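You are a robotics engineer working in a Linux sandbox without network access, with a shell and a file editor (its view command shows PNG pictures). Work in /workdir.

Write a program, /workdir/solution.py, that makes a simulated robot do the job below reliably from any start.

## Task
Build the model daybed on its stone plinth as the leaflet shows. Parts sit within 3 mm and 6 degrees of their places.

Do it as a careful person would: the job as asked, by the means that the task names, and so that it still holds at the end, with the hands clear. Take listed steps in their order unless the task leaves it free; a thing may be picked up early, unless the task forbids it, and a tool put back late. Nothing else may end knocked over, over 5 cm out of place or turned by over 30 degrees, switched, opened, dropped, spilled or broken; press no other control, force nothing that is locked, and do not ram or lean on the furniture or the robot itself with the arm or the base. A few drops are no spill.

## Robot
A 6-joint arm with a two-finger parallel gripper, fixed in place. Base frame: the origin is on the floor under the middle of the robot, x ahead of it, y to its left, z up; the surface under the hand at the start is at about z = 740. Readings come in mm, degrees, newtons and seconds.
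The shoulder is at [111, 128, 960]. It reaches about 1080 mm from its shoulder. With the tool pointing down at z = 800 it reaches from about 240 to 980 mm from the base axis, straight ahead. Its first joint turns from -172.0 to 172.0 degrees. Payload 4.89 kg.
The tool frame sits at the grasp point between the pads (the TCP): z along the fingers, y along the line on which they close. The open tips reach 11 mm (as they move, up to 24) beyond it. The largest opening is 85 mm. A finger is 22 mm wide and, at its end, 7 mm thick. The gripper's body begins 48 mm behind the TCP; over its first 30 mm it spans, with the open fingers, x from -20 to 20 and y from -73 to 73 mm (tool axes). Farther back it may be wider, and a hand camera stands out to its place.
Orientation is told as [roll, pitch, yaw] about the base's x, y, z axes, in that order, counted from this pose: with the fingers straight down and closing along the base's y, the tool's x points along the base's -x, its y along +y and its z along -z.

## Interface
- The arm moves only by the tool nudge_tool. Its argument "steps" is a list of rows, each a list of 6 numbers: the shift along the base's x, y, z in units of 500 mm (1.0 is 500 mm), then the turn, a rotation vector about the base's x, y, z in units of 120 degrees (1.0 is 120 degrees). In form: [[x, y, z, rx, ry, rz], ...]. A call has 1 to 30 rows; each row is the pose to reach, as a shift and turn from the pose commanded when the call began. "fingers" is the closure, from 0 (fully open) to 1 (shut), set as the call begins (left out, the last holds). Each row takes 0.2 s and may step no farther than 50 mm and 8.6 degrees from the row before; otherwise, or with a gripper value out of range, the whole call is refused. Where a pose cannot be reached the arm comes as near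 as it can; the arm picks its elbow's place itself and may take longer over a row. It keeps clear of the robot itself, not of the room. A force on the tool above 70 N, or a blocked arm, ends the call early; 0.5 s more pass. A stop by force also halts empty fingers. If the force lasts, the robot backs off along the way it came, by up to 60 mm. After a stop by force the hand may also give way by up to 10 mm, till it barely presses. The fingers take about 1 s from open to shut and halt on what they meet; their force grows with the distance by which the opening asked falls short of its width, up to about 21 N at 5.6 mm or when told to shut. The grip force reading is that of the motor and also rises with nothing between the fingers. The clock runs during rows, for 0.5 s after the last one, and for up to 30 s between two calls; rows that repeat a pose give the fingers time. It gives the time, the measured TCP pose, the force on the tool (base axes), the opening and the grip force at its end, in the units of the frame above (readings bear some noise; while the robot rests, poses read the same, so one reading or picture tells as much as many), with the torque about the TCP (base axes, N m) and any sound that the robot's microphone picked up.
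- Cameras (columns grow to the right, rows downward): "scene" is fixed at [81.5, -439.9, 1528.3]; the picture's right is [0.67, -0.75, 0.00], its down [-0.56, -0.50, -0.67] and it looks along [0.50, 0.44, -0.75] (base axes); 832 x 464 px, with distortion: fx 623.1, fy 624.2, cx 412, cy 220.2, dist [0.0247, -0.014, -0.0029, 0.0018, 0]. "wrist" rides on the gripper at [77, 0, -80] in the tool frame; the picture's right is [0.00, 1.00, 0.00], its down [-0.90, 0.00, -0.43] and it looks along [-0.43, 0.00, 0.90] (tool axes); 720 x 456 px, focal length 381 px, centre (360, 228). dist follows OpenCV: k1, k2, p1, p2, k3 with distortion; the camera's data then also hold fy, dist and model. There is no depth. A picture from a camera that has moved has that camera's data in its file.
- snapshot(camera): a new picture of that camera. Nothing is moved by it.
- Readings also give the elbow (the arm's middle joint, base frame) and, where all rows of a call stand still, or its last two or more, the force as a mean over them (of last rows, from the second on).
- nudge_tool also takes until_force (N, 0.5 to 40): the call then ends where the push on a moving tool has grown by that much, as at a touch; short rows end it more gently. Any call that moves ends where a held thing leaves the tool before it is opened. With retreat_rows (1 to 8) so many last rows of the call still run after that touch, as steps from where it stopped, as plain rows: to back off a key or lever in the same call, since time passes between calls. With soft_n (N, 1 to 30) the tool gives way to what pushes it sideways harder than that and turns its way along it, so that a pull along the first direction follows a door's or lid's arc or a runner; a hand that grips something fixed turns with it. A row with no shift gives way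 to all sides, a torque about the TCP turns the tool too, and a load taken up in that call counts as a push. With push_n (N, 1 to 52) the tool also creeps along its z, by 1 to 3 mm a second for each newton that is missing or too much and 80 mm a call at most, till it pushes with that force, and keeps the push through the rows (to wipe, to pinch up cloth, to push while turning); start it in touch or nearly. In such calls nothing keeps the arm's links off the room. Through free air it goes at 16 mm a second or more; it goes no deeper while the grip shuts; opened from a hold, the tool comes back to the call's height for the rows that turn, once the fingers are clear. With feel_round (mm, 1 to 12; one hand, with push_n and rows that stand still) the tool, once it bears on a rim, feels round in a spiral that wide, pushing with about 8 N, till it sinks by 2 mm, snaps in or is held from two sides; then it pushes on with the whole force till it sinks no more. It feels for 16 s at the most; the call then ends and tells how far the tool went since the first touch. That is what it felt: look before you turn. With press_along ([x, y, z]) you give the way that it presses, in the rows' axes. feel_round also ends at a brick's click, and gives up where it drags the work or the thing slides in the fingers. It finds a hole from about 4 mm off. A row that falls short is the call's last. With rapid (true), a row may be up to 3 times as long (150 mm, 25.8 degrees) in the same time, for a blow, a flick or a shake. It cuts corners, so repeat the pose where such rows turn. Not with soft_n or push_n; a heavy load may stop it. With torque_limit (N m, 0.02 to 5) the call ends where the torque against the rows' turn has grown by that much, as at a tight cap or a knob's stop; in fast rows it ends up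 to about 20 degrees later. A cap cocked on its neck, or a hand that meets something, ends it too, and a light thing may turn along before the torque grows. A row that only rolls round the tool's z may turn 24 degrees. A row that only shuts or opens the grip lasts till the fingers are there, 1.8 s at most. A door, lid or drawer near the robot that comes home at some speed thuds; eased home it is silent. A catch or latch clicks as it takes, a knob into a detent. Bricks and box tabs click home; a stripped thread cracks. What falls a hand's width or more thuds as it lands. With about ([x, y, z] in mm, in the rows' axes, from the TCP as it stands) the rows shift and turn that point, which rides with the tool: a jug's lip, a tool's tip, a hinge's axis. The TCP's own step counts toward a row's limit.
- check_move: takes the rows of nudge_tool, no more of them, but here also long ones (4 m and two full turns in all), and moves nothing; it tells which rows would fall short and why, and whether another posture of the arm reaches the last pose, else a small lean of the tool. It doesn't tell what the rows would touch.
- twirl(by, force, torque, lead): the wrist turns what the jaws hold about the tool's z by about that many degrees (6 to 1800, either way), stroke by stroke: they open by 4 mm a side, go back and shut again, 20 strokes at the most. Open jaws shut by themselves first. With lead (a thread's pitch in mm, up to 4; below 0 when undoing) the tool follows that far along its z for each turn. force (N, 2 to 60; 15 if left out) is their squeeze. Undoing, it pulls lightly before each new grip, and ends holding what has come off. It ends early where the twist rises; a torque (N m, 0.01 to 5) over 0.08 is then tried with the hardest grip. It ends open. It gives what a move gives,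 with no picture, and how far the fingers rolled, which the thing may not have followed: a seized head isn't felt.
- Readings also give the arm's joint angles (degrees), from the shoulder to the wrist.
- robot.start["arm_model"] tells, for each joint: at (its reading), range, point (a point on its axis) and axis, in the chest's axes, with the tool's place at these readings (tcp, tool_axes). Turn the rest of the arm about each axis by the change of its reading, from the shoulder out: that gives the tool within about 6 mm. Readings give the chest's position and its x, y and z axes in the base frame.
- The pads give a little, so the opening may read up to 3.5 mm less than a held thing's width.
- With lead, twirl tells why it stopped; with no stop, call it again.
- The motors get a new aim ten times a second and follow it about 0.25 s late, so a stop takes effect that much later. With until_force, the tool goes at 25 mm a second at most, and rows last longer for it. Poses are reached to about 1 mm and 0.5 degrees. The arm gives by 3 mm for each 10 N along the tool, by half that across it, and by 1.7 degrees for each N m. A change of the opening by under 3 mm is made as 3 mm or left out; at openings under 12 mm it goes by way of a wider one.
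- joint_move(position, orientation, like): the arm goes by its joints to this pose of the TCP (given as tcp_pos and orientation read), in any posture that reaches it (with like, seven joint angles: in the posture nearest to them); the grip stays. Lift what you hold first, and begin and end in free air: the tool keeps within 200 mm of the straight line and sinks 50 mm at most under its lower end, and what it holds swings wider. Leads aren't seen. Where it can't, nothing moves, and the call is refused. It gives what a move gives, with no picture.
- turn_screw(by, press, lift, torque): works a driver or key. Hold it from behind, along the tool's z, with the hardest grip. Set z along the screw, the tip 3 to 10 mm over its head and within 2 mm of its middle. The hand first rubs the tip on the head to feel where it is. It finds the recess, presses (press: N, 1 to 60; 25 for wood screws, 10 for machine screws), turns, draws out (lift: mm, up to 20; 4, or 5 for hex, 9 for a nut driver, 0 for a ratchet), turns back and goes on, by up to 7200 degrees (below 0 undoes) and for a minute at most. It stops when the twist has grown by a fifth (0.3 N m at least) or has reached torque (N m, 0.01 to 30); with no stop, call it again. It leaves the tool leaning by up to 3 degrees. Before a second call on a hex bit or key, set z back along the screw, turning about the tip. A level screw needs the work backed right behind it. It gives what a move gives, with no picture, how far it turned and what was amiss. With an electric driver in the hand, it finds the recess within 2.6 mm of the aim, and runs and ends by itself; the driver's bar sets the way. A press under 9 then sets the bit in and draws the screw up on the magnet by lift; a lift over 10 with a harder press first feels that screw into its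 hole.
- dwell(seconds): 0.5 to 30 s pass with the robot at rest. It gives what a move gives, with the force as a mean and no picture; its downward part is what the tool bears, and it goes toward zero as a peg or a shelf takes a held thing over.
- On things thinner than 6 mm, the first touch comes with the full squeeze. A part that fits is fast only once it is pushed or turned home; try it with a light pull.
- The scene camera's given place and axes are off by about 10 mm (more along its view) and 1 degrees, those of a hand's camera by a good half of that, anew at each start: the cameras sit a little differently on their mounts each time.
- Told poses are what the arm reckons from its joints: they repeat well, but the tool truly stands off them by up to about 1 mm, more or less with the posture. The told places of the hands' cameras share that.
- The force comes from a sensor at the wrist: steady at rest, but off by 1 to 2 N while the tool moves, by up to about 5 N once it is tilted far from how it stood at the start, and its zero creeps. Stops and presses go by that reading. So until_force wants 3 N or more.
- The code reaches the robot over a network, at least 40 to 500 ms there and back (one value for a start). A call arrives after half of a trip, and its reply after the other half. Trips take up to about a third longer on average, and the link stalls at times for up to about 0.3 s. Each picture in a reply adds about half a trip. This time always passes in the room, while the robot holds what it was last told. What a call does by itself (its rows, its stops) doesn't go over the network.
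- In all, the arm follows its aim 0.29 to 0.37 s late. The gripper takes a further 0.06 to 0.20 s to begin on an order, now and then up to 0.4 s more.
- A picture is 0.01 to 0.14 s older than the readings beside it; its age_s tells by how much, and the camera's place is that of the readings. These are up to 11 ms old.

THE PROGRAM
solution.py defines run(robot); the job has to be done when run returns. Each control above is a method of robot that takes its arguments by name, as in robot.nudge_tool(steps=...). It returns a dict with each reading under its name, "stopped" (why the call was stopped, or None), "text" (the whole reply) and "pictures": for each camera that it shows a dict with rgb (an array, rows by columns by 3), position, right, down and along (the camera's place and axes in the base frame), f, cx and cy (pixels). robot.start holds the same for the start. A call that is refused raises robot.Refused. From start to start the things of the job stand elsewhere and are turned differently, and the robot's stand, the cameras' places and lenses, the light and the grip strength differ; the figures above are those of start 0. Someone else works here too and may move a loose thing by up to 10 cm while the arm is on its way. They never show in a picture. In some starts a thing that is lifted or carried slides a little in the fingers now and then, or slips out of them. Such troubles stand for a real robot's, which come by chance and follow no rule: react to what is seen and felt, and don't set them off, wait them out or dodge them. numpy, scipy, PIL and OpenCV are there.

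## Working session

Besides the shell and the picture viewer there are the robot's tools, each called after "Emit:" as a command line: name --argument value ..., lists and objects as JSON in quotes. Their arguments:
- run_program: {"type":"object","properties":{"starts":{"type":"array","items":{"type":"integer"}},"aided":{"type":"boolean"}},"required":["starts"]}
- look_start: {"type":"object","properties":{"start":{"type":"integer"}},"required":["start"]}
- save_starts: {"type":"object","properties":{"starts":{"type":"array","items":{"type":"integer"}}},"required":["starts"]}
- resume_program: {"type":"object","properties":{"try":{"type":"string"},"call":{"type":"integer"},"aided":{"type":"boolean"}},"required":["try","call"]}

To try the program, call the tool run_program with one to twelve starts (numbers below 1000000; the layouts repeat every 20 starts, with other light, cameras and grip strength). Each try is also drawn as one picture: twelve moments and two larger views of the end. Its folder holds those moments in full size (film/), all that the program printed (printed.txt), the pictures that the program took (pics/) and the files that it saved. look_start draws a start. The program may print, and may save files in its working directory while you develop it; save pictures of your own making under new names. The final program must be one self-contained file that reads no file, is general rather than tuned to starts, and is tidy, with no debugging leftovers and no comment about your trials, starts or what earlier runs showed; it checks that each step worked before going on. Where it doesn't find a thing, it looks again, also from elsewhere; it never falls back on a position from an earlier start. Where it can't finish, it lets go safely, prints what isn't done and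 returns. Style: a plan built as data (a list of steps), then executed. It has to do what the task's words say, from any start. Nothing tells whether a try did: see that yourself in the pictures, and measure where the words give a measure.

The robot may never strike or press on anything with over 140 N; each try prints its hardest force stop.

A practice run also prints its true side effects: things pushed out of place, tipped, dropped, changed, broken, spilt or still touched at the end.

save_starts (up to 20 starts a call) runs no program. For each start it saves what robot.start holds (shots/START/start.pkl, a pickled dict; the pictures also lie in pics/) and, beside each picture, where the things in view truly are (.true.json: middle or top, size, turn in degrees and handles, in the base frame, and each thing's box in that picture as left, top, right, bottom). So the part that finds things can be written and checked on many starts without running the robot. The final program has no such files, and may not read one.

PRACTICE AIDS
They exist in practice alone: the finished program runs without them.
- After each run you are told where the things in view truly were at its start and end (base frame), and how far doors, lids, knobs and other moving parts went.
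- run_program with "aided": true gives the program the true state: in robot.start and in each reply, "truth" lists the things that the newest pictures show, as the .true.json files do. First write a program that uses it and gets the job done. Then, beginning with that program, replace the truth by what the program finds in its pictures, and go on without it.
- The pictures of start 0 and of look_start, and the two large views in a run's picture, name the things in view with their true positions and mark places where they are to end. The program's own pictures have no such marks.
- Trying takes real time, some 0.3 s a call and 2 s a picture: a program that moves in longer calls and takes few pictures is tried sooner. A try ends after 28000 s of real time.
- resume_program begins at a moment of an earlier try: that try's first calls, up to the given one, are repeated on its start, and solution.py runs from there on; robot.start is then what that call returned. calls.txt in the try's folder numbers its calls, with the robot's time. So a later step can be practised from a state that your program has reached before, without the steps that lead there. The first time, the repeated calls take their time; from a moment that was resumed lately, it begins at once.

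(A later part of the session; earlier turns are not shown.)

```bash
cd /workdir; df -h /workdir /tmp | cat; free -m; du -sh runs; ls runs | tail -14; cat runs/055_start196/printed.txt; tail -5 runs/055_start196/log.txt | cut -c1-200; tail -4 runs/055_start196/calls.txt; ps aux --sort=-rss | head -6 | cut -c1-160; cat /sys/fs/cgroup/memory.max /sys/fs/cgroup/memory.peak /sys/fs/cgroup/memory.events 2>/dev/null; grep -h "END cpu" runs/05[025]*/log.txt | awk '{printf "%s ",$5}'
```

```text
Filesystem      Size  Used Avail Use% Mounted on
/dev/vda        252G   16G   67G  19% /
/dev/vda        252G   16G   67G  19% /
               total        used        free      shared  buff/cache   available
Mem:            3984         348        3670          13         178        3635
Swap:              0           0           0
14G	runs
053_start182
054_start182
055_start189
055_start190
055_start191
055_start192
055_start193
055_start194
055_start195
055_start196
055_start197
055_start198
055_start199
055_start200
  28.7 #008 plinth [572.58 163.14 739.82] 87.58 misfit 0.19 seat [-2.22 -0.36 -2.14]
 101.8 #028 refined [ 0.24  0.02  0.09  0.01 -0.05 -0.1 ] [-0.01  0.04 -0.07 -0.   -0.04  0.09] 0.22
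 101.8 #028   found seat frame [509.01 454.01 746.  ] 170 tilt 0 1.01
 101.8 #028   found red pad [631.46 583.54 746.  ] -1 tilt 0 0.82
 101.8 #028   found yellow pad [796.67 492.02 746.  ] 177 tilt 0 0.86
53 99.5 s nudge_tool
54 99.9 s snapshot
55 101.8 s nudge_tool
56 102.2 s snapshot
USER       PID %CPU %MEM    VSZ   RSS TTY      STAT START   TIME COMMAND
root         1  0.8  0.3  68864 15316 ?        S<Ll Dec27   7:02 /process_api --firecracker-init --addr 0.0.0.0:2024 --max-ws-buffer-size 32768 --block-local-co
agent    17774  0.0  0.1   7112  4236 ?        R    06:16   0:00 ps aux --sort=-rss
agent    17776  0.0  0.0   7696  3400 ?        S    06:16   0:00 cut -c1-160
agent    17775  0.0  0.0   7696  3368 ?        S    06:16   0:00 head -6
194.52 81.80 120.18 102.87 124.99 95.58 87.02 126.40 138.02 130.96 121.98 131.07 109.78 131.70 114.17 130.86 158.65 141.70 157.41 153.64 145.12 176.48 166.60 156.50 186.33 
```

```bash
cd /workdir; ls runs | tail -15; for s in 192 193 195 198 196; do echo == $s; ls -la runs/055_start$s 2>/dev/null | head -20; done; free -m; wc -l src/*.py
```

```text
052_start188
053_start182
054_start182
055_start189
055_start190
055_start191
055_start192
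055_start193
055_start194
055_start195
055_start196
055_start197
055_start198
055_start199
055_start200
== 192
total 184
drwxr-xr-x   4 agent agent   4096 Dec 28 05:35 .
drwxr-xr-x 207 agent agent  12288 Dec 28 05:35 ..
drwxr-xr-x   2 agent agent   4096 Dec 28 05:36 .link
-rw-r--r--   1 agent agent    600 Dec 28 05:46 log.txt
drwxr-xr-x   2 agent agent   4096 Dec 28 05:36 pics
-rw-r--r--   1 agent agent      0 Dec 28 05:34 printed.txt
-rw-r--r--   1 agent agent 130846 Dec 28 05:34 solution.py
-rw-r--r--   1 agent agent  27695 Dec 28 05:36 state.pkl
== 193
total 184
drwxr-xr-x   4 agent agent   4096 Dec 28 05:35 .
drwxr-xr-x 207 agent agent  12288 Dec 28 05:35 ..
drwxr-xr-x   2 agent agent   4096 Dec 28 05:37 .link
-rw-r--r--   1 agent agent    406 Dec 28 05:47 log.txt
drwxr-xr-x   2 agent agent   4096 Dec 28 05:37 pics
-rw-r--r--   1 agent agent      0 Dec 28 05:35 printed.txt
-rw-r--r--   1 agent agent 130846 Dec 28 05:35 solution.py
-rw-r--r--   1 agent agent  27695 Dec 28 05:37 state.pkl
== 195
total 168
drwxr-xr-x   4 agent agent   4096 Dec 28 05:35 .
drwxr-xr-x 207 agent agent  12288 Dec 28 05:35 ..
drwxr-xr-x   2 agent agent   4096 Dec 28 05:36 .link
-rw-r--r--   1 agent agent     84 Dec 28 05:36 log.txt
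drwxr-xr-x   2 agent agent   4096 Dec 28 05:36 pics
-rw-r--r--   1 agent agent      0 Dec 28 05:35 printed.txt
-rw-r--r--   1 agent agent 130846 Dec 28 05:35 solution.py
-rw-r--r--   1 agent agent   9046 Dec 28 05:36 state.pkl
== 198
total 184
drwxr-xr-x   4 agent agent   4096 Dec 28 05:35 .
drwxr-xr-x 207 agent agent  12288 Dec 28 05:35 ..
drwxr-xr-x   2 agent agent   4096 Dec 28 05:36 .link
-rw-r--r--   1 agent agent    550 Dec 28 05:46 log.txt
drwxr-xr-x   2 agent agent   4096 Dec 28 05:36 pics
-rw-r--r--   1 agent agent      0 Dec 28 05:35 printed.txt
-rw-r--r--   1 agent agent 130846 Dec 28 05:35 solution.py
-rw-r--r--   1 agent agent  27695 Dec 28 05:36 state.pkl
== 196
total 1592
drwxr-xr-x   4 agent agent    4096 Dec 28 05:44 .
drwxr-xr-x 207 agent agent   12288 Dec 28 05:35 ..
-rw-r--r--   1 agent agent    1109 Jan  1  1970 calls.txt
drwxr-xr-x   2 agent agent    4096 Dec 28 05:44 film
-rw-r--r--   1 agent agent 1437279 Jan  1  1970 film.png
-rw-r--r--   1 agent agent     392 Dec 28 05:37 log.txt
drwxr-xr-x   2 agent agent    4096 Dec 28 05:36 pics
-rw-r--r--   1 agent agent       0 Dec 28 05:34 printed.txt
-rw-r--r--   1 agent agent  130846 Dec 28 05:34 solution.py
-rw-r--r--   1 agent agent   27695 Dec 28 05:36 state.pkl
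               total        used        free      shared  buff/cache   available
Mem:            3984         352        3664          13         182        3632
Swap:              0           0           0
    99 src/a_head.py
   139 src/b_solid.py
   206 src/c_parts.py
   322 src/d_vision.py
   151 src/e_arm.py
   418 src/f_find.py
   148 src/g_room.py
   243 src/h_grip.py
    58 src/i_plan.py
   259 src/j_eyes.py
   333 src/k_hands.py
   193 src/l_job.py
  2569 total
```

```bash
cd /workdir; for s in 192 193 195 198 196; do echo == $s; cat runs/055_start$s/log.txt; ls -la runs/055_start$s/.link runs/055_start$s/pics 2>/dev/null| head -30; done; cat w/dbg.py
```

```text
== 192
  23.7 #008 plinth [645.77 179.68 739.64] 89.48 misfit 0.21 seat [ -2.42  -2.11 -13.46]
  86.9 #028 refined [-0.2   0.06  0.1   0.01  0.04  0.11] [-0.01 -0.02 -0.05 -0.02 -0.05 -0.1 ] 0.26
  86.9 #028   found seat frame [661.26 404.13 746.  ] -1 tilt 0 1.01
  86.9 #028   found red pad [436.1  469.37 746.  ] 140 tilt 0 0.79
  86.9 #028   found yellow pad [740.93 526.28 746.  ] 176 tilt 0 0.86
  86.9 #028   found long apron [800.05 182.88 756.  ] 90 tilt 0 0.91
  86.9 #028   found long apron [750.01 183.13 756.  ] 90 tilt 0 0.87
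  86.9 #028   found backrest [855.35 182.81 764.5 ] 90 tilt 0 0.85
runs/055_start192/.link:
total 464
drwxr-xr-x 2 agent agent 4096 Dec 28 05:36 .
drwxr-xr-x 4 agent agent 4096 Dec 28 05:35 ..
-rw-r--r-- 1 agent agent 1526 Jan  1  1970 answer0
-rw-r--r-- 1 agent agent  911 Jan  1  1970 answer1
-rw-r--r-- 1 agent agent   88 Jan  1  1970 answer10
-rw-r--r-- 1 agent agent  907 Jan  1  1970 answer11
-rw-r--r-- 1 agent agent   88 Jan  1  1970 answer12
-rw-r--r-- 1 agent agent  911 Jan  1  1970 answer13
-rw-r--r-- 1 agent agent   88 Jan  1  1970 answer14
-rw-r--r-- 1 agent agent  919 Jan  1  1970 answer15
-rw-r--r-- 1 agent agent   88 Jan  1  1970 answer16
-rw-r--r-- 1 agent agent  913 Jan  1  1970 answer17
-rw-r--r-- 1 agent agent   88 Jan  1  1970 answer18
-rw-r--r-- 1 agent agent  903 Jan  1  1970 answer19
-rw-r--r-- 1 agent agent   88 Jan  1  1970 answer2
-rw-r--r-- 1 agent agent   88 Jan  1  1970 answer20
-rw-r--r-- 1 agent agent  911 Jan  1  1970 answer21
-rw-r--r-- 1 agent agent   88 Jan  1  1970 answer22
-rw-r--r-- 1 agent agent  921 Jan  1  1970 answer23
-rw-r--r-- 1 agent agent   88 Jan  1  1970 answer24
-rw-r--r-- 1 agent agent  921 Jan  1  1970 answer25
-rw-r--r-- 1 agent agent   88 Jan  1  1970 answer26
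-rw-r--r-- 1 agent agent  909 Jan  1  1970 answer27
-rw-r--r-- 1 agent agent   88 Jan  1  1970 answer28
-rw-r--r-- 1 agent agent  919 Jan  1  1970 answer29
-rw-r--r-- 1 agent agent  907 Jan  1  1970 answer3
-rw-r--r-- 1 agent agent   88 Jan  1  1970 answer30
-rw-r--r-- 1 agent agent  929 Jan  1  1970 answer31
== 193
  24.3 #008 plinth [ 440.41 -386.31  739.77] 177.95 misfit 0.24 seat [-1.43 -0.82  4.91]
  81.3 #028 refined [-0.16 -0.15 -0.01 -0.03  0.03  0.04] [-0.01  0.01 -0.06 -0.08 -0.03 -0.03] 0.23
  81.3 #028   found seat frame [ 689.9  -324.69  746.  ] -41 tilt 0 1.03
  81.3 #028   found red pad [ 855.7  -249.71  746.  ] 132 tilt 0 0.81
  81.3 #028   found yellow pad [ 737.48 -217.91  746.  ] 133 tilt 0 0.84
runs/055_start193/.link:
total 464
drwxr-xr-x 2 agent agent 4096 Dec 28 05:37 .
drwxr-xr-x 4 agent agent 4096 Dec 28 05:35 ..
-rw-r--r-- 1 agent agent 1535 Jan  1  1970 answer0
-rw-r--r-- 1 agent agent  917 Jan  1  1970 answer1
-rw-r--r-- 1 agent agent   88 Jan  1  1970 answer10
-rw-r--r-- 1 agent agent  917 Jan  1  1970 answer11
-rw-r--r-- 1 agent agent   88 Jan  1  1970 answer12
-rw-r--r-- 1 agent agent  915 Jan  1  1970 answer13
-rw-r--r-- 1 agent agent   88 Jan  1  1970 answer14
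-rw-r--r-- 1 agent agent  919 Jan  1  1970 answer15
-rw-r--r-- 1 agent agent   88 Jan  1  1970 answer16
-rw-r--r-- 1 agent agent  915 Jan  1  1970 answer17
-rw-r--r-- 1 agent agent   88 Jan  1  1970 answer18
-rw-r--r-- 1 agent agent  919 Jan  1  1970 answer19
-rw-r--r-- 1 agent agent   88 Jan  1  1970 answer2
-rw-r--r-- 1 agent agent   88 Jan  1  1970 answer20
-rw-r--r-- 1 agent agent  919 Jan  1  1970 answer21
-rw-r--r-- 1 agent agent   88 Jan  1  1970 answer22
-rw-r--r-- 1 agent agent  935 Jan  1  1970 answer23
-rw-r--r-- 1 agent agent   88 Jan  1  1970 answer24
-rw-r--r-- 1 agent agent  927 Jan  1  1970 answer25
-rw-r--r-- 1 agent agent   88 Jan  1  1970 answer26
-rw-r--r-- 1 agent agent  931 Jan  1  1970 answer27
-rw-r--r-- 1 agent agent   88 Jan  1  1970 answer28
-rw-r--r-- 1 agent agent  933 Jan  1  1970 answer29
-rw-r--r-- 1 agent agent  915 Jan  1  1970 answer3
-rw-r--r-- 1 agent agent   88 Jan  1  1970 answer30
-rw-r--r-- 1 agent agent  935 Jan  1  1970 answer31
== 195
  30.4 #008 plinth [611.99 181.68 739.67] 5.03 misfit 0.27 seat [-2.82 -1.82 -1.24]
runs/055_start195/.link:
total 192
drwxr-xr-x 2 agent agent 4096 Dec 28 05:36 .
drwxr-xr-x 4 agent agent 4096 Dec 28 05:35 ..
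-rw-r--r-- 1 agent agent 1520 Jan  1  1970 answer0
-rw-r--r-- 1 agent agent  919 Jan  1  1970 answer1
-rw-r--r-- 1 agent agent   88 Jan  1  1970 answer10
-rw-r--r-- 1 agent agent  909 Jan  1  1970 answer11
-rw-r--r-- 1 agent agent   88 Jan  1  1970 answer12
-rw-r--r-- 1 agent agent  911 Jan  1  1970 answer13
-rw-r--r-- 1 agent agent   88 Jan  1  1970 answer14
-rw-r--r-- 1 agent agent  911 Jan  1  1970 answer15
-rw-r--r-- 1 agent agent   88 Jan  1  1970 answer16
-rw-r--r-- 1 agent agent  907 Jan  1  1970 answer17
-rw-r--r-- 1 agent agent   88 Jan  1  1970 answer18
-rw-r--r-- 1 agent agent  911 Jan  1  1970 answer19
-rw-r--r-- 1 agent agent   88 Jan  1  1970 answer2
-rw-r--r-- 1 agent agent   88 Jan  1  1970 answer20
-rw-r--r-- 1 agent agent  909 Jan  1  1970 answer21
-rw-r--r-- 1 agent agent   88 Jan  1  1970 answer22
-rw-r--r-- 1 agent agent  917 Jan  1  1970 answer3
-rw-r--r-- 1 agent agent   88 Jan  1  1970 answer4
-rw-r--r-- 1 agent agent  901 Jan  1  1970 answer5
-rw-r--r-- 1 agent agent   88 Jan  1  1970 answer6
-rw-r--r-- 1 agent agent  909 Jan  1  1970 answer7
-rw-r--r-- 1 agent agent   88 Jan  1  1970 answer8
-rw-r--r-- 1 agent agent  901 Jan  1  1970 answer9
-rw-r--r-- 1 agent agent 1398 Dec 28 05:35 call1
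-rw-r--r-- 1 agent agent   64 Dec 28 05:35 call10
-rw-r--r-- 1 agent agent 1264 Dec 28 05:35 call11
== 198
  23.8 #008 plinth [ 466.94 -364.44  739.87] 115.88 misfit 0.23 seat [-2.8  -3.21 13.18]
  74.8 #028 refined [-0.42 -0.07 -0.07 -0.01  0.09  0.03] [-0.02 -0.    0.03 -0.05 -0.05 -0.02] 0.24
  74.8 #028   found seat frame [ 684.68 -319.66  746.  ] -43 tilt 0 0.99
  74.8 #028   found red pad [ 801.67 -178.09  746.  ] 137 tilt 0 0.81
  74.8 #028   found yellow pad [ 737.98 -216.84  746.  ] 134 tilt 0 0.77
  74.8 #028   found long apron [ 589.45 -542.28  756.  ] 45 tilt 0 0.93
  74.8 #028   found long apron [ 624.76 -577.45  756.  ] 45 tilt 0 0.86
runs/055_start198/.link:
total 464
drwxr-xr-x 2 agent agent 4096 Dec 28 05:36 .
drwxr-xr-x 4 agent agent 4096 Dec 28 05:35 ..
-rw-r--r-- 1 agent agent 1535 Jan  1  1970 answer0
-rw-r--r-- 1 agent agent  923 Jan  1  1970 answer1
-rw-r--r-- 1 agent agent   88 Jan  1  1970 answer10
-rw-r--r-- 1 agent agent  923 Jan  1  1970 answer11
-rw-r--r-- 1 agent agent   88 Jan  1  1970 answer12
-rw-r--r-- 1 agent agent  915 Jan  1  1970 answer13
-rw-r--r-- 1 agent agent   88 Jan  1  1970 answer14
-rw-r--r-- 1 agent agent  933 Jan  1  1970 answer15
-rw-r--r-- 1 agent agent   88 Jan  1  1970 answer16
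-rw-r--r-- 1 agent agent  923 Jan  1  1970 answer17
-rw-r--r-- 1 agent agent   88 Jan  1  1970 answer18
-rw-r--r-- 1 agent agent  921 Jan  1  1970 answer19
-rw-r--r-- 1 agent agent   88 Jan  1  1970 answer2
-rw-r--r-- 1 agent agent   88 Jan  1  1970 answer20
-rw-r--r-- 1 agent agent  919 Jan  1  1970 answer21
-rw-r--r-- 1 agent agent   88 Jan  1  1970 answer22
-rw-r--r-- 1 agent agent  935 Jan  1  1970 answer23
-rw-r--r-- 1 agent agent   88 Jan  1  1970 answer24
-rw-r--r-- 1 agent agent  933 Jan  1  1970 answer25
-rw-r--r-- 1 agent agent   88 Jan  1  1970 answer26
-rw-r--r-- 1 agent agent  933 Jan  1  1970 answer27
-rw-r--r-- 1 agent agent   88 Jan  1  1970 answer28
-rw-r--r-- 1 agent agent  937 Jan  1  1970 answer29
-rw-r--r-- 1 agent agent  929 Jan  1  1970 answer3
-rw-r--r-- 1 agent agent   88 Jan  1  1970 answer30
-rw-r--r-- 1 agent agent  955 Jan  1  1970 answer31
== 196
  28.7 #008 plinth [572.58 163.14 739.82] 87.58 misfit 0.19 seat [-2.22 -0.36 -2.14]
 101.8 #028 refined [ 0.24  0.02  0.09  0.01 -0.05 -0.1 ] [-0.01  0.04 -0.07 -0.   -0.04  0.09] 0.22
 101.8 #028   found seat frame [509.01 454.01 746.  ] 170 tilt 0 1.01
 101.8 #028   found red pad [631.46 583.54 746.  ] -1 tilt 0 0.82
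 101.8 #028   found yellow pad [796.67 492.02 746.  ] 177 tilt 0 0.86
runs/055_start196/pics:
total 11676
drwxr-xr-x 2 agent agent   4096 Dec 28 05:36 .
drwxr-xr-x 4 agent agent   4096 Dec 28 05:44 ..
-rw-r--r-- 1 agent agent    275 Jan  1  1970 000_scene.json
-rw-r--r-- 1 agent agent 553122 Jan  1  1970 000_scene.png
-rw-r--r-- 1 agent agent    192 Jan  1  1970 000_wrist.json
-rw-r--r-- 1 agent agent 368287 Jan  1  1970 000_wrist.png
-rw-r--r-- 1 agent agent    195 Jan  1  1970 002_wrist.json
-rw-r--r-- 1 agent agent 408582 Jan  1  1970 002_wrist.png
-rw-r--r-- 1 agent agent    195 Jan  1  1970 005_wrist.json
-rw-r--r-- 1 agent agent 403207 Jan  1  1970 005_wrist.png
-rw-r--r-- 1 agent agent    194 Jan  1  1970 007_wrist.json
-rw-r--r-- 1 agent agent 395957 Jan  1  1970 007_wrist.png
-rw-r--r-- 1 agent agent    196 Jan  1  1970 010_wrist.json
-rw-r--r-- 1 agent agent 382843 Jan  1  1970 010_wrist.png
-rw-r--r-- 1 agent agent    194 Jan  1  1970 013_wrist.json
-rw-r--r-- 1 agent agent 409645 Jan  1  1970 013_wrist.png
-rw-r--r-- 1 agent agent    195 Jan  1  1970 015_wrist.json
-rw-r--r-- 1 agent agent 395163 Jan  1  1970 015_wrist.png
-rw-r--r-- 1 agent agent    195 Jan  1  1970 018_wrist.json
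-rw-r--r-- 1 agent agent 383230 Jan  1  1970 018_wrist.png
-rw-r--r-- 1 agent agent    199 Jan  1  1970 020_wrist.json
-rw-r--r-- 1 agent agent 395882 Jan  1  1970 020_wrist.png
-rw-r--r-- 1 agent agent    197 Jan  1  1970 023_wrist.json
-rw-r--r-- 1 agent agent 437446 Jan  1  1970 023_wrist.png
-rw-r--r-- 1 agent agent    193 Jan  1  1970 025_wrist.json
-rw-r--r-- 1 agent agent 416704 Jan  1  1970 025_wrist.png
-rw-r--r-- 1 agent agent    196 Jan  1  1970 028_wrist.json
-rw-r--r-- 1 agent agent 426247 Jan  1  1970 028_wrist.png


import pickle, time  #DBG
np.set_printoptions(precision=2, suppress=True, linewidth=200)
_LOG = open('log.txt', 'w')
_T = [0.0, 0]
def _fmt(a):
    if isinstance(a, (float, np.floating)): return '%.2f' % a
    if isinstance(a, tuple): return '(' + ' '.join(map(_fmt, a)) + ')'
    return str(a)
def log(*a):
    _LOG.write('%6.1f #%03d ' % tuple(_T) + ' '.join(map(_fmt, a)) + '\n'); _LOG.flush()
def describe(m):
    a, b = m.thing.pose @ m.grip.tool, m.goal @ m.grip.tool
    tip = m.grip.tool[:3, 3] + tip_reach(m.grip.width) * m.grip.tool[:3, 2]
    return f"from {m.thing.middle.round()} cost {m.cost:.1f} w{m.grip.width:.0f} tip{tip.round().astype(int).tolist()} tilt {slope(-a[:3,2]):.0f}/{slope(-b[:3,2]):.0f} gaps {m.take_gap}/{m.leave_gap} drop {m.drop}"
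_read, _look, _print = Arm.read, Arm.look, print
_STATE = open('state.pkl', 'wb')
_B = []
def _r(self, reply):
    _T[0] = reply['t']; _read(self, reply)
    if reply.get('stopped') and 'grown' not in reply['stopped'] and 'touch' not in reply['stopped']: log('  !stopped', reply['stopped'][:150])
    if reply.get('sound') : log('  !sound', reply['sound'])
def _l(self):
    v = _look(self); _T[1] += 1
    b = _B[0]; room = b.room
    pickle.dump(dict(n=_T[1], t=_T[0], told=v.told, gap=v.gap, seat=self.camera.seat, tint=self.camera.tint, pose=self.pose, plinth=room.plinth, bench=room.bench,
                     things=[(t.kind.name, t.pose, PLAN.index(t.built) if t.built else None) for t in room.things],
                     held=b.hands.move and (b.hands.move.thing.kind.name, b.hands.hold, b.hands.move.grip.width, b.hands.move.goal)), _STATE); _STATE.flush()
    return v
Arm.read, Arm.look = _r, _l
def print(*a):
    log('PRINT', *a); _print(*a)
def run(robot):
    _B.append(Builder(robot)); _B[0].build(); log('END cpu', time.process_time())
_TRUTH = []
_ainit = Arm.__init__
def _ai(self, robot):
    class Spy:
        def __getattr__(s, name): return getattr(robot, name)
        def snapshot(s, **k):
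            r = robot.snapshot(**k); t = r.get('truth')
            if t: _TRUTH.append(t['things'] if isinstance(t, dict) else t)
            return r
    _ainit(self, Spy())
Arm.__init__ = _ai
_stock = Eyes.take_stock
def _ts(self, views, *a):
    t0 = time.process_time(); _stock(self, views, *a)
    if time.process_time() - t0 > 15: log('  slow stock', time.process_time() - t0)
    seen = {tuple(t['centre']): t for L in _TRUTH[-len(views):] for t in L if 'centre' in t and 'plinth' not in t['name']}
    for c, t in seen.items():
        mine = [th for th in self.room.things if th.kind.name.split()[-1] in t['name'] and (th.kind.name.split()[0] in t['name'] or 'table' in t['name'])]
        th = min(mine, key=lambda th: np.linalg.norm(th.middle - c), default=None)
        if th is None or np.linalg.norm(th.middle - c) > 3 or abs(slope(th.pose[:3, 2]) - t['tilt']) > 8:
            log('  TRUTH', t['name'], np.array(c), t['yaw'], 'tilt', t['tilt'], 'mine', th and (th.middle.round(), round(slope(th.pose[:3, 2]))))
Eyes.take_stock = _ts
```

```bash
cd /workdir; cat src/a_head.py src/b_solid.py src/c_parts.py
```

```text
"""Builds the model daybed on its plinth, step by step as the leaflet shows.

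Every part has a solid model. The hand camera is calibrated on the plinth, the parts are found by
fitting their models to pictures, and each grip and path is checked against what stands around.
Lengths are in mm, angles in degrees, and a pose is a 4 x 4 matrix.
"""
import copy
import functools
import itertools
import operator
from collections import Counter
from dataclasses import dataclass, replace

import cv2
import numpy as np
from scipy import ndimage
from scipy.spatial import ConvexHull
from scipy.spatial.transform import Rotation

TABLE = 740.0
X, Y, Z = np.eye(3)
DOWN = np.diag([-1.0, 1.0, -1.0])


# ---------------------------------------------------------------- poses

def unit(v):
    v = np.asarray(v, float)
    return v / np.maximum(np.linalg.norm(v, axis=-1, keepdims=True), 1e-12)


def turn(axis, degrees):
    return rotation(np.asarray(axis, float) * np.radians(degrees))


def rotation(vector):
    return cv2.Rodrigues(np.asarray(vector, float))[0]


def rotation_vector(R):
    return Rotation.from_matrix(R).as_rotvec()


def pose(p=(0, 0, 0), R=None):
    T = np.eye(4)
    T[:3, 3] = p
    if R is not None:
        T[:3, :3] = R
    return T


def inverse(T):
    return pose(-T[:3, :3].T @ T[:3, 3], T[:3, :3].T)


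def carry(T, points):
    return points @ T[:3, :3].T + T[:3, 3]


def shifted(T, by):
    return pose(T[:3, 3] + by, T[:3, :3])


def stepped(T, step):
    """T after a shift and a turn (radians) about its own origin, both in the outer frame."""
    return pose(T[:3, 3] + step[:3], rotation(step[3:]) @ T[:3, :3])


def step_between(A, B):
    return np.r_[B[:3, 3] - A[:3, 3], rotation_vector(B[:3, :3] @ A[:3, :3].T)]


def apart(A, B):
    """Distance and angle between two poses."""
    cosine = (np.trace(B[:3, :3] @ A[:3, :3].T) - 1) / 2
    return np.linalg.norm(B[:3, 3] - A[:3, 3]), np.degrees(np.arccos(np.clip(cosine, -1, 1)))


def bearing(v):
    return np.degrees(np.arctan2(v[1], v[0]))


def heading(degrees):
    return np.array([np.cos(np.radians(degrees)), np.sin(np.radians(degrees)), 0.0])


def levelled(T):
    return pose(T[:3, 3], turn(Z, bearing(T[:3, 0])))


def wrapped(degrees):
    return (degrees + 180) % 360 - 180


def slope(v):
    """Angle between a direction and the upward one."""
    return np.degrees(np.arccos(np.clip(v[2], -1, 1)))


# ---------------------------------------------------------------- solids

WOOD, CLOTH, YELLOW, STONE, PLAIN = range(5)


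class Piece:
    """A convex piece of a solid. On a rounded one only the outline counts as an edge."""

    def __init__(self, corners, colour=WOOD, rounded=False):
        corners = np.array(corners, float)
        hull = ConvexHull(corners)
        _, first, face = np.unique(np.round(hull.equations, 4) + 0.0, axis=0, return_index=True,
                                   return_inverse=True)
        face = face.ravel()
        self.normals, self.offsets = hull.equations[first, :3], -hull.equations[first, 3]
        self.corners, self.colour = corners[hull.vertices], colour
        self.triangles = corners[hull.simplices]
        self.edges = []
        for i, (triangle, neighbours) in enumerate(zip(hull.simplices, hull.neighbors)):
            for k, j in enumerate(neighbours):
                if i < j and face[i] != face[j]:
                    bend = self.normals[face[i]] @ self.normals[face[j]]
                    self.edges.append((*corners[np.delete(triangle, k)], rounded and bend > 0.5))


def box(x, y, z, **more):
    return Piece(list(itertools.product(x, y, z)), **more)


def both(half):
    return -half, half


def stack(*levels, **more):
    """The hull of flat outlines, each given with its height."""
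    return Piece([(x, y, z) for outline, z in levels for x, y in outline], **more)


def oblong(hx, hy, x=0.0, y=0.0):
    return [(x - hx, y - hy), (x + hx, y - hy), (x + hx, y + hy), (x - hx, y + hy)]


def circle(radius, x=0.0, y=0.0, sides=12):
    return [(x, y) + radius * heading(a)[:2] for a in (np.arange(sides) + 0.5) * 360 / sides]


def soft_oblong(hx, hy, radius, sides=3):
    return [np.array([sx * (hx - radius), sy * (hy - radius)]) + radius * heading(a)[:2] * (sx, sy)
            for sx in (-1, 1) for sy in (-1, 1) for a in np.linspace(0, 90, sides + 1)]


def rim(outline, z):
    return np.array([(x, y, z) for x, y in outline])


def along(a, b, spacing):
    n = max(1, int(round(np.linalg.norm(b - a) / spacing)))
    return a + (b - a) * ((np.arange(n) + 0.5) / n)[:, None]


class Solid:
    """A union of convex pieces, with the rims of its holes. Edges under `sunk` are not looked for."""

    def __init__(self, pieces, rims=(), spacing=2.0, sunk=-1.0):
        self.pieces, self.rims, self.spacing, self.sunk = pieces, rims, spacing, sunk
        self.normals = np.vstack([p.normals for p in pieces]).astype(np.float32)
        self.offsets = np.concatenate([p.offsets for p in pieces]).astype(np.float32)
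        self.starts = np.cumsum([0] + [len(p.offsets) for p in pieces[:-1]])
        self.colours = np.array([p.colour for p in pieces])
        self.corners = np.vstack([p.corners for p in pieces])
        self.low, self.high = self.corners.min(0), self.corners.max(0)
        self.middle = (self.low + self.high) / 2
        self.radius = np.linalg.norm(self.corners - self.middle, axis=1).max()
        self.lengthwise = np.eye(3)[np.argmax(self.high - self.low)]
        self.made = {}

    def distance(self, points):
        """Signed distance from the solid; short of the true one off its corners."""
        heights = self.normals @ points.T.astype(np.float32) - self.offsets[:, None]
        ends = [*self.starts[1:], len(heights)]
        return np.min([heights[a:b].max(0) for a, b in zip(self.starts, ends)], axis=0)

    def hits(self, points, eye, through=False):
        """For each piece and point: does the piece lie between the point and the eye?"""
        height = self.normals @ points.T.astype(np.float32)
        room = self.offsets[:, None] - (0.0 if through else 0.08) - height
        rate = (self.normals @ eye.astype(np.float32))[:, None] - height
        t = room / np.where(np.abs(rate) < 1e-6, 1e-6, rate)
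        inward = rate < -1e-6
        entry, leave = np.where(inward, t, -np.inf), np.where(inward, np.inf, t)
        ends = [*self.starts[1:], len(t)]
        entry = np.array([entry[a:b].max(0) for a, b in zip(self.starts, ends)])
        leave = np.array([leave[a:b].min(0) for a, b in zip(self.starts, ends)])
        return (entry < leave) & (entry < 1) & (through | (leave > 0.002))

    def edge_samples(self):
        """Points on the true edges, their directions, and which are rounded or rims."""
        if 'edges' not in self.made:
            rows = [(p, unit(b - a), soft, False) for piece in self.pieces
                    for a, b, soft in piece.edges for p in along(a, b, self.spacing) if p[2] > self.sunk]
            points, tangents = (np.array([r[i] for r in rows]) for i in (0, 1))
            u = unit(np.cross(tangents, (0.31, 0.57, 0.76)))
            v = np.cross(tangents, u)
            ring = [self.distance(points + 0.3 * (np.cos(a) * u + np.sin(a) * v)) < 0
                    for a in np.arange(72) * np.pi / 36 + 0.013]
            filled = np.sum(ring, axis=0)
            _, first = np.unique(np.round(points / (0.6 * self.spacing)), axis=0, return_index=True)
            rows = [rows[i] for i in sorted(first) if filled[i] < 66 and abs(filled[i] - 36) > 1]
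            rows += [(p, unit(b - a), False, True) for loop in self.rims
                     for a, b in zip(loop, np.roll(loop, 1, axis=0))
                     for p in along(a, b, min(self.spacing, 1.5))]
            self.made['edges'] = tuple(np.array(column) for column in zip(*rows))
        return self.made['edges']

    def skin(self, spacing):
        """Points spread over the surface."""
        if spacing not in self.made:
            points = []
            for piece in self.pieces:
                for a, b, c in piece.triangles:
                    longest = max(np.linalg.norm(e) for e in (b - a, c - a, c - b))
                    n = int(2 * longest / spacing) + 1
                    i, j = np.nonzero(np.add.outer(np.arange(n + 1), np.arange(n + 1)) <= n)
                    points.append(a + np.outer(i / n, b - a) + np.outer(j / n, c - a))
            points = np.vstack(points)
            points = points[self.distance(points) > -0.5]
            points = points[np.argsort(-np.linalg.norm(points - self.middle, axis=1))]
            _, first = np.unique(np.floor(points / spacing + 0.37), axis=0, return_index=True)
            self.made[spacing] = points[first]
        return self.made[spacing]


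def resting(solid, R, place, z=TABLE):
    """The pose of a solid so turned, with its middle over a place and its lowest point at a height."""
    corners = solid.corners @ R.T
    middle = (corners.min(0) + corners.max(0)) / 2
    return pose((place[0] - middle[0], place[1] - middle[1], z - corners[:, 2].min()), R)


# ---------------------------------------------------------------- the kit

PIN_X, PIN_Y, BAR_X = 104.0, 45.0, 62.0
PINS = [(x, y) for x in both(PIN_X) for y in both(PIN_Y)]


def tenon(hx, hy, x=0.0):
    return stack((oblong(hx - 1, hy - 1, x), 0), (oblong(hx, hy, x), 1.5), (oblong(hx, hy, x), 10))


def valance(half, arcs, top):
    """The scalloped board under an apron."""
    span = 2 * half / arcs
    pieces = [box(both(half), both(3), (3.6, top))]
    for x in np.linspace(-half, half, arcs + 1):
        ends = [(np.clip(x + dx, -half, half), z) for dx, z in ((0, 0), (-0.3 * span, 3.6), (0.3 * span, 3.6))]
        pieces.append(Piece([(px, y, z) for px, z in ends for y in both(3)]))
    return pieces


def padded(hx, hy, height, colour, x=0.0, bevel=1.2):
    def outline(inset):
        return [p + (x, 0) for p in soft_oblong(hx - inset, hy - inset, 1.5, 1)]
    return stack((outline(bevel), 0), (outline(0), bevel), (outline(0), height - bevel),
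                 (outline(bevel), height), colour=colour, rounded=True)


PLINTH = Solid([box(both(130), both(70), (0, 16), colour=STONE)],
               [rim(oblong(5.5, 5.5, x, y), 16) for x, y in PINS], spacing=3.0, sunk=15)
PLINTH_SPACE = Solid([box(both(130), both(70), (0, 200), colour=PLAIN)])
LEG = Solid([tenon(5, 5),
             stack((oblong(9, 9), 10), (oblong(9, 9), 14), (oblong(7, 7), 17)),
             stack((oblong(7, 7), 17), (oblong(9, 9), 27), (oblong(9, 9), 40)),
             stack((circle(3.05), 40), (circle(3.05), 58), (circle(1.5), 61), rounded=True)], spacing=1.0)
SHORT_APRON = Solid([box(both(54), both(9), (12, 17)), box(both(35.5), both(9), (17, 22)),
                     *valance(35, 3, 12)],
                    [rim(circle(3.6, x), z) for x in both(PIN_Y) for z in (12, 17)], spacing=1.5)
LONG_APRON = Solid([box(both(113), both(9), (17, 22)), *valance(94, 5, 17)],
                   [rim(circle(3.6, x), z) for x in both(PIN_X) for z in (17, 22)])
FRAME = Solid([box(both(115), (s * 38, s * 56), (0, 12)) for s in (-1, 1)]
              + [box((s * 97, s * 115), both(38), (0, 12)) for s in (-1, 1)]
              + [box((x - 7, x + 7), both(38), (0, 8)) for x in (-BAR_X, 0, BAR_X)],
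              [rim(circle(3.6, x, y), 12) for x, y in PINS]
              + [rim(oblong(12.5, 3, x, 47), 12) for x in both(55)]
              + [rim(oblong(3, 20.5, x, -5), 12) for x in both(106)], spacing=3.0)
RED_PAD, YELLOW_PAD = (Solid([padded(96.5, 18.5, 12, colour)], spacing=3.0) for colour in (CLOTH, YELLOW))
BOLSTER = Solid([stack(*[(outline, z) for z in (0, 14.5)], colour=colour, rounded=True) for outline, colour in (
    (oblong(19.6, 7.6), CLOTH),
    *(([(s * x, y) for x, y in soft_oblong(34.5, 7.6, 3, 2) if x > 0] + [(s * 19.6, y) for y in both(7.6)], YELLOW)
      for s in (-1, 1)))],
    [rim([(x, y) for y in both(7)], 14.5) for x in both(19.6)], spacing=1.5)
CUSHION = Solid([stack(*[(soft_oblong(half, half, 8.2), z) for half, z in ((16, 0), (17.7, 5.5), (16.8, 11.2))],
                       colour=YELLOW, rounded=True)], spacing=1.5)
LOW_TABLE = Solid([box(both(35), both(23), (20, 24)), box(both(33), both(21), (14, 20))]
                  + [stack((oblong(3, 3, x, y), 0), (oblong(3, 3, x, y), 14))
                     for x in both(30) for y in both(18)], spacing=1.5)
BACKREST = Solid([box(both(110), both(4), (10, 39)), box(both(52), both(4), (39, 45)),
                  tenon(12, 2.5, -55), tenon(12, 2.5, 55)])
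ARMREST = Solid([box(both(47), both(4), (10, 27)), box((-20, 47), both(4), (27, 36)), tenon(20, 2.5)],
                spacing=1.5)


# The bench: fixed holders, told from the middle of the backrest's one, with y toward the leaflet.
HOLDERS = [Solid([box(both(85), both(12), (0, 12), colour=PLAIN)], sunk=11),
           Solid([box(both(114), (-120, -40), (0, 3), colour=PLAIN)]
                 + [box((s * 100, s * 114), (-120, -40), (0, 22), colour=PLAIN) for s in (-1, 1)], sunk=11),
           Solid([box((170, 279), (-55, 25), (0, 3), colour=PLAIN)]
                 + [box((x, x + 14), (-55, 25), (0, 22), colour=PLAIN) for x in (170, 265)], sunk=11),
           Solid([box((169, 201), (-302, -118), (0, 12), colour=PLAIN)],
                 [rim(oblong(5.75, 5.75, 185, y), 12) for y in (-282, -234, -186, -138)], sunk=11),
           Solid([box((236, 308), (-284, -216), (0, 12), colour=PLAIN)], sunk=11)]
# How parts stand in their holders, and the racks' outer top edges, with x pointing away from the rack.
RACKED = {'backrest': [pose((0, 0, 2))], 'armrest': [pose((x, -250, 2), turn(Z, 90)) for x in (249, 295)],
          'long apron': [pose((0, y, 5)) for y in (-55, -105)]}
LEDGES = [pose((x, y, 22), turn(Z, yaw))
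          for x, y, yaw in ((-114, -80, 180), (114, -80, 0), (170, -15, 180), (279, -15, 0))]
# The parts of another kit stand to the right: a rack of posts, a roof and a base.
OTHER_KIT = Solid([box((450, 590), (-314, -234), (0, 12), colour=PLAIN),
                   box((461, 579), (-307, -241), (0, 160), colour=PLAIN),
                   stack(*[([(520, -92) + radius * heading(a)[:2] for a in range(0, 360, 60)], z)
                           for radius, z in ((98, 0), (98, 14), (12, 70))], colour=PLAIN),
                   box((615, 860), (-340, -100), (0, 60), colour=PLAIN)])
WALLS = Solid([box((-700, -467), (-1200, 500), (0, 1500), colour=PLAIN),
               box((-700, 1500), (255, 500), (0, 1500), colour=PLAIN)])
BENCH = rim([(-455, -600), (600, -600), (600, 240), (-455, 240)], 0)
# A leaflet leans on its stand; it is told from the middle of its lower edge.
LEAFLET = Solid([stack((oblong(214, 104, 0, 98), 0), (oblong(214, 28, 0, 174), 268), colour=PLAIN)])


@dataclass(eq=False)
class Pinch:
    """A way to hold a part: the axis closed along, where the faces lie on it, and where the tips may
    be on the other two. These axes may be turned about x by a `roll`. A `rough` pinch only serves to
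    set the part down better."""
    axis: int
    faces: tuple
    spots: tuple
    heights: tuple
    cost: float = 0.0
    rough: bool = False
    roll: float = 0.0


@dataclass(eq=False)
class Kind:
    """A kind of part: how many there are, its turns that look alike, and how it may lie and be held.

    The rounder its edges, the greater the `doubt` in what a picture shows of it between the fingers;
    a `rail` shows only its edge there, and a `soft` part has no sharp outline at all. What can't be
    stood up in one go has `perches`: pairs of poses on the bench. Let go in the first, it tips into
    the second, in which it can be taken properly. `parks` are the ways to leave it on the bare table,
    the best first.
    """
    name: str
    solid: Solid
    count: int
    alike: int
    rests: list
    pinches: list
    doubt: float = 0.02
    rail: bool = False
    soft: bool = False
    perches: list = ()
    parks: list = (np.eye(3),)

    def flips(self, T):
        """A pose, and the one end for end if that is easily taken for it."""
        return [T, T @ pose(R=turn(Z, 180))] if self.alike == 1 else [T]

    def twins(self, T):
        return [T @ pose(R=turn(Z, 360 * i / self.alike)) for i in range(self.alike)]

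    def nearest(self, T, other):
        """That twin of a pose which is turned most like another pose."""
        return min(self.twins(T), key=lambda twin: apart(twin, other)[1])


def rolled(*angles, about=X):
    return [turn(about, angle) for angle in angles]


def mirrored(*values):
    return sorted({s * value for value in values for s in (-1, 1)})


def propped(height, *places):
    """Perches of a rail that lies aslant on a ledge, its foot outward; it touches at this height and place."""
    flat = np.array([-Y, Z, -X]).T
    return [[ledge @ pose(R=turn(Y, angle)) @ pose(4 * Z, flat @ turn(Z, face)) @ pose((-x, 0, -z))
             for angle, z in ((30, height), (50, 30.5))] for ledge in LEDGES for face in (0, 180) for x in places]


def teetering(apron, rolls, *places):
    """Perches of an apron that lies across its rack, rolled on to one edge of its top board."""
    top = Solid(apron.pieces[:1])
    return [[resting(top, turn(Z, yaw) @ R, place, 22) for R in rolled(roll, 0)]
            for roll in rolls for yaw in (0, 180) for place in places]


PAD_PINCHES = [Pinch(1, both(18.5), mirrored(30), (2, 5.5, 7.5)),
               Pinch(1, both(18.5), mirrored(0, 50, 70), (5.5, 7.5), 1)]
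KINDS = {kind.name: kind for kind in (
    Kind('seat frame', FRAME, 1, 1, rolled(0),
         [Pinch(0, both(7), mirrored(0), (1.8, 3.5)), Pinch(0, both(7), mirrored(15), (1.8, 3.5), 1)]),
    Kind('red pad', RED_PAD, 1, 2, rolled(0), PAD_PINCHES, doubt=0.6),
    Kind('yellow pad', YELLOW_PAD, 1, 2, rolled(0), PAD_PINCHES, doubt=0.6),
    Kind('long apron', LONG_APRON, 2, 2, rolled(0, 71, 180),
         [Pinch(1, both(9), mirrored(40), (11, 15)), Pinch(1, both(9), mirrored(0, 20, 60, 75), (11, 15), 1),
          Pinch(1, both(9), mirrored(0, 40, 75), (20,), 1, rough=True),
          Pinch(1, both(3), mirrored(19, 56), (8, 11), 0.5, rough=True),
          *(Pinch(2, (-0.4, 23.2), mirrored(19, 56), (-1.2 * s,), 1, rough=True, roll=19 * s) for s in (-1, 1))],
         perches=teetering(LONG_APRON, both(50), (0, -80)), parks=rolled(71, 119)),
    Kind('backrest', BACKREST, 1, 2, rolled(0, 90, 40),
         [Pinch(1, both(4), mirrored(45), (24, 29)), Pinch(1, both(4), mirrored(0, 60), (24, 29), 1),
          Pinch(2, (10, 45), mirrored(0, 25), mirrored(1, 2.5), rough=True),
          Pinch(2, (10, 39), mirrored(82, 100), mirrored(1, 2.5), 1, rough=True)],
         rail=True, perches=propped(30, -20, 20), parks=rolled(90)),
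    Kind('low table', LOW_TABLE, 1, 2, rolled(0, 90, 180),
         [Pinch(1, both(23), mirrored(0, 15), (12, 16)), Pinch(0, both(35), mirrored(0, 10), (12, 16), 0.2),
          Pinch(0, both(35), range(-18, 19, 6), (12, 16, 20), 1, rough=True),
          Pinch(0, both(33), range(-18, 19, 6), (8, 11, 14, 17), 1, rough=True)],
         parks=rolled(0, 90, 180)),
    Kind('short apron', SHORT_APRON, 2, 2, rolled(0, 63, 90, 180),
         [Pinch(1, both(9), mirrored(0, 10, 22), (9, 12, 15)),
          Pinch(0, both(35.25), range(-14, 15, 2), range(-6, 34, 2), 1, rough=True)],
         perches=teetering(SHORT_APRON, mirrored(0, 30, 50), (224.5, -15)), parks=rolled(0, 90, 180)),
    Kind('armrest', ARMREST, 2, 1, rolled(0, 90, -90, 40, -40),
         [Pinch(1, both(4), (0, 10, 20, 33), (16, 24, 28, 30)), Pinch(1, both(4), (-35, -20), (16, 20), 0.5),
          Pinch(2, (10, 36), (33, 37), mirrored(1, 2.5), rough=True),
          Pinch(2, (10, 27), (-33, -37), mirrored(1, 2.5), 0.5, rough=True),
          Pinch(0, (-20, 47), range(-8, 9, 2), range(30, 45, 2), 1, rough=True)],
         rail=True, perches=propped(27, -23), parks=rolled(90, -90)),
    Kind('bolster', BOLSTER, 2, 2, rolled(0),
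         [Pinch(1, both(8), mirrored(0, 12, 24), (3, 6)), Pinch(0, both(35), mirrored(0), (3, 6), 0.5, rough=True),
          Pinch(1, both(8), mirrored(0, 12, 24, 36), (6, 9, 11), 1, rough=True),
          Pinch(0, both(35), mirrored(0, 6), (6, 9, 11), 1, rough=True)],
         soft=True),
    Kind('cushion', CUSHION, 2, 4, rolled(0),
         [Pinch(axis, both(17.85), mirrored(0, 5), (3, 5)) for axis in (0, 1)]
         + [Pinch(axis, both(17.85), mirrored(0, 5, 10), (5, 7, 8.5, 10), 1, rough=True) for axis in (0, 1)],
         soft=True),
    Kind('leg', LEG, 4, 4, rolled(0, 55, 90, about=Y),
         [Pinch(axis, both(9), mirrored(0, 4, 8), (19, 24, 29, 33)) for axis in (0, 1)],
         parks=rolled(0, 90, about=Y)))}
```

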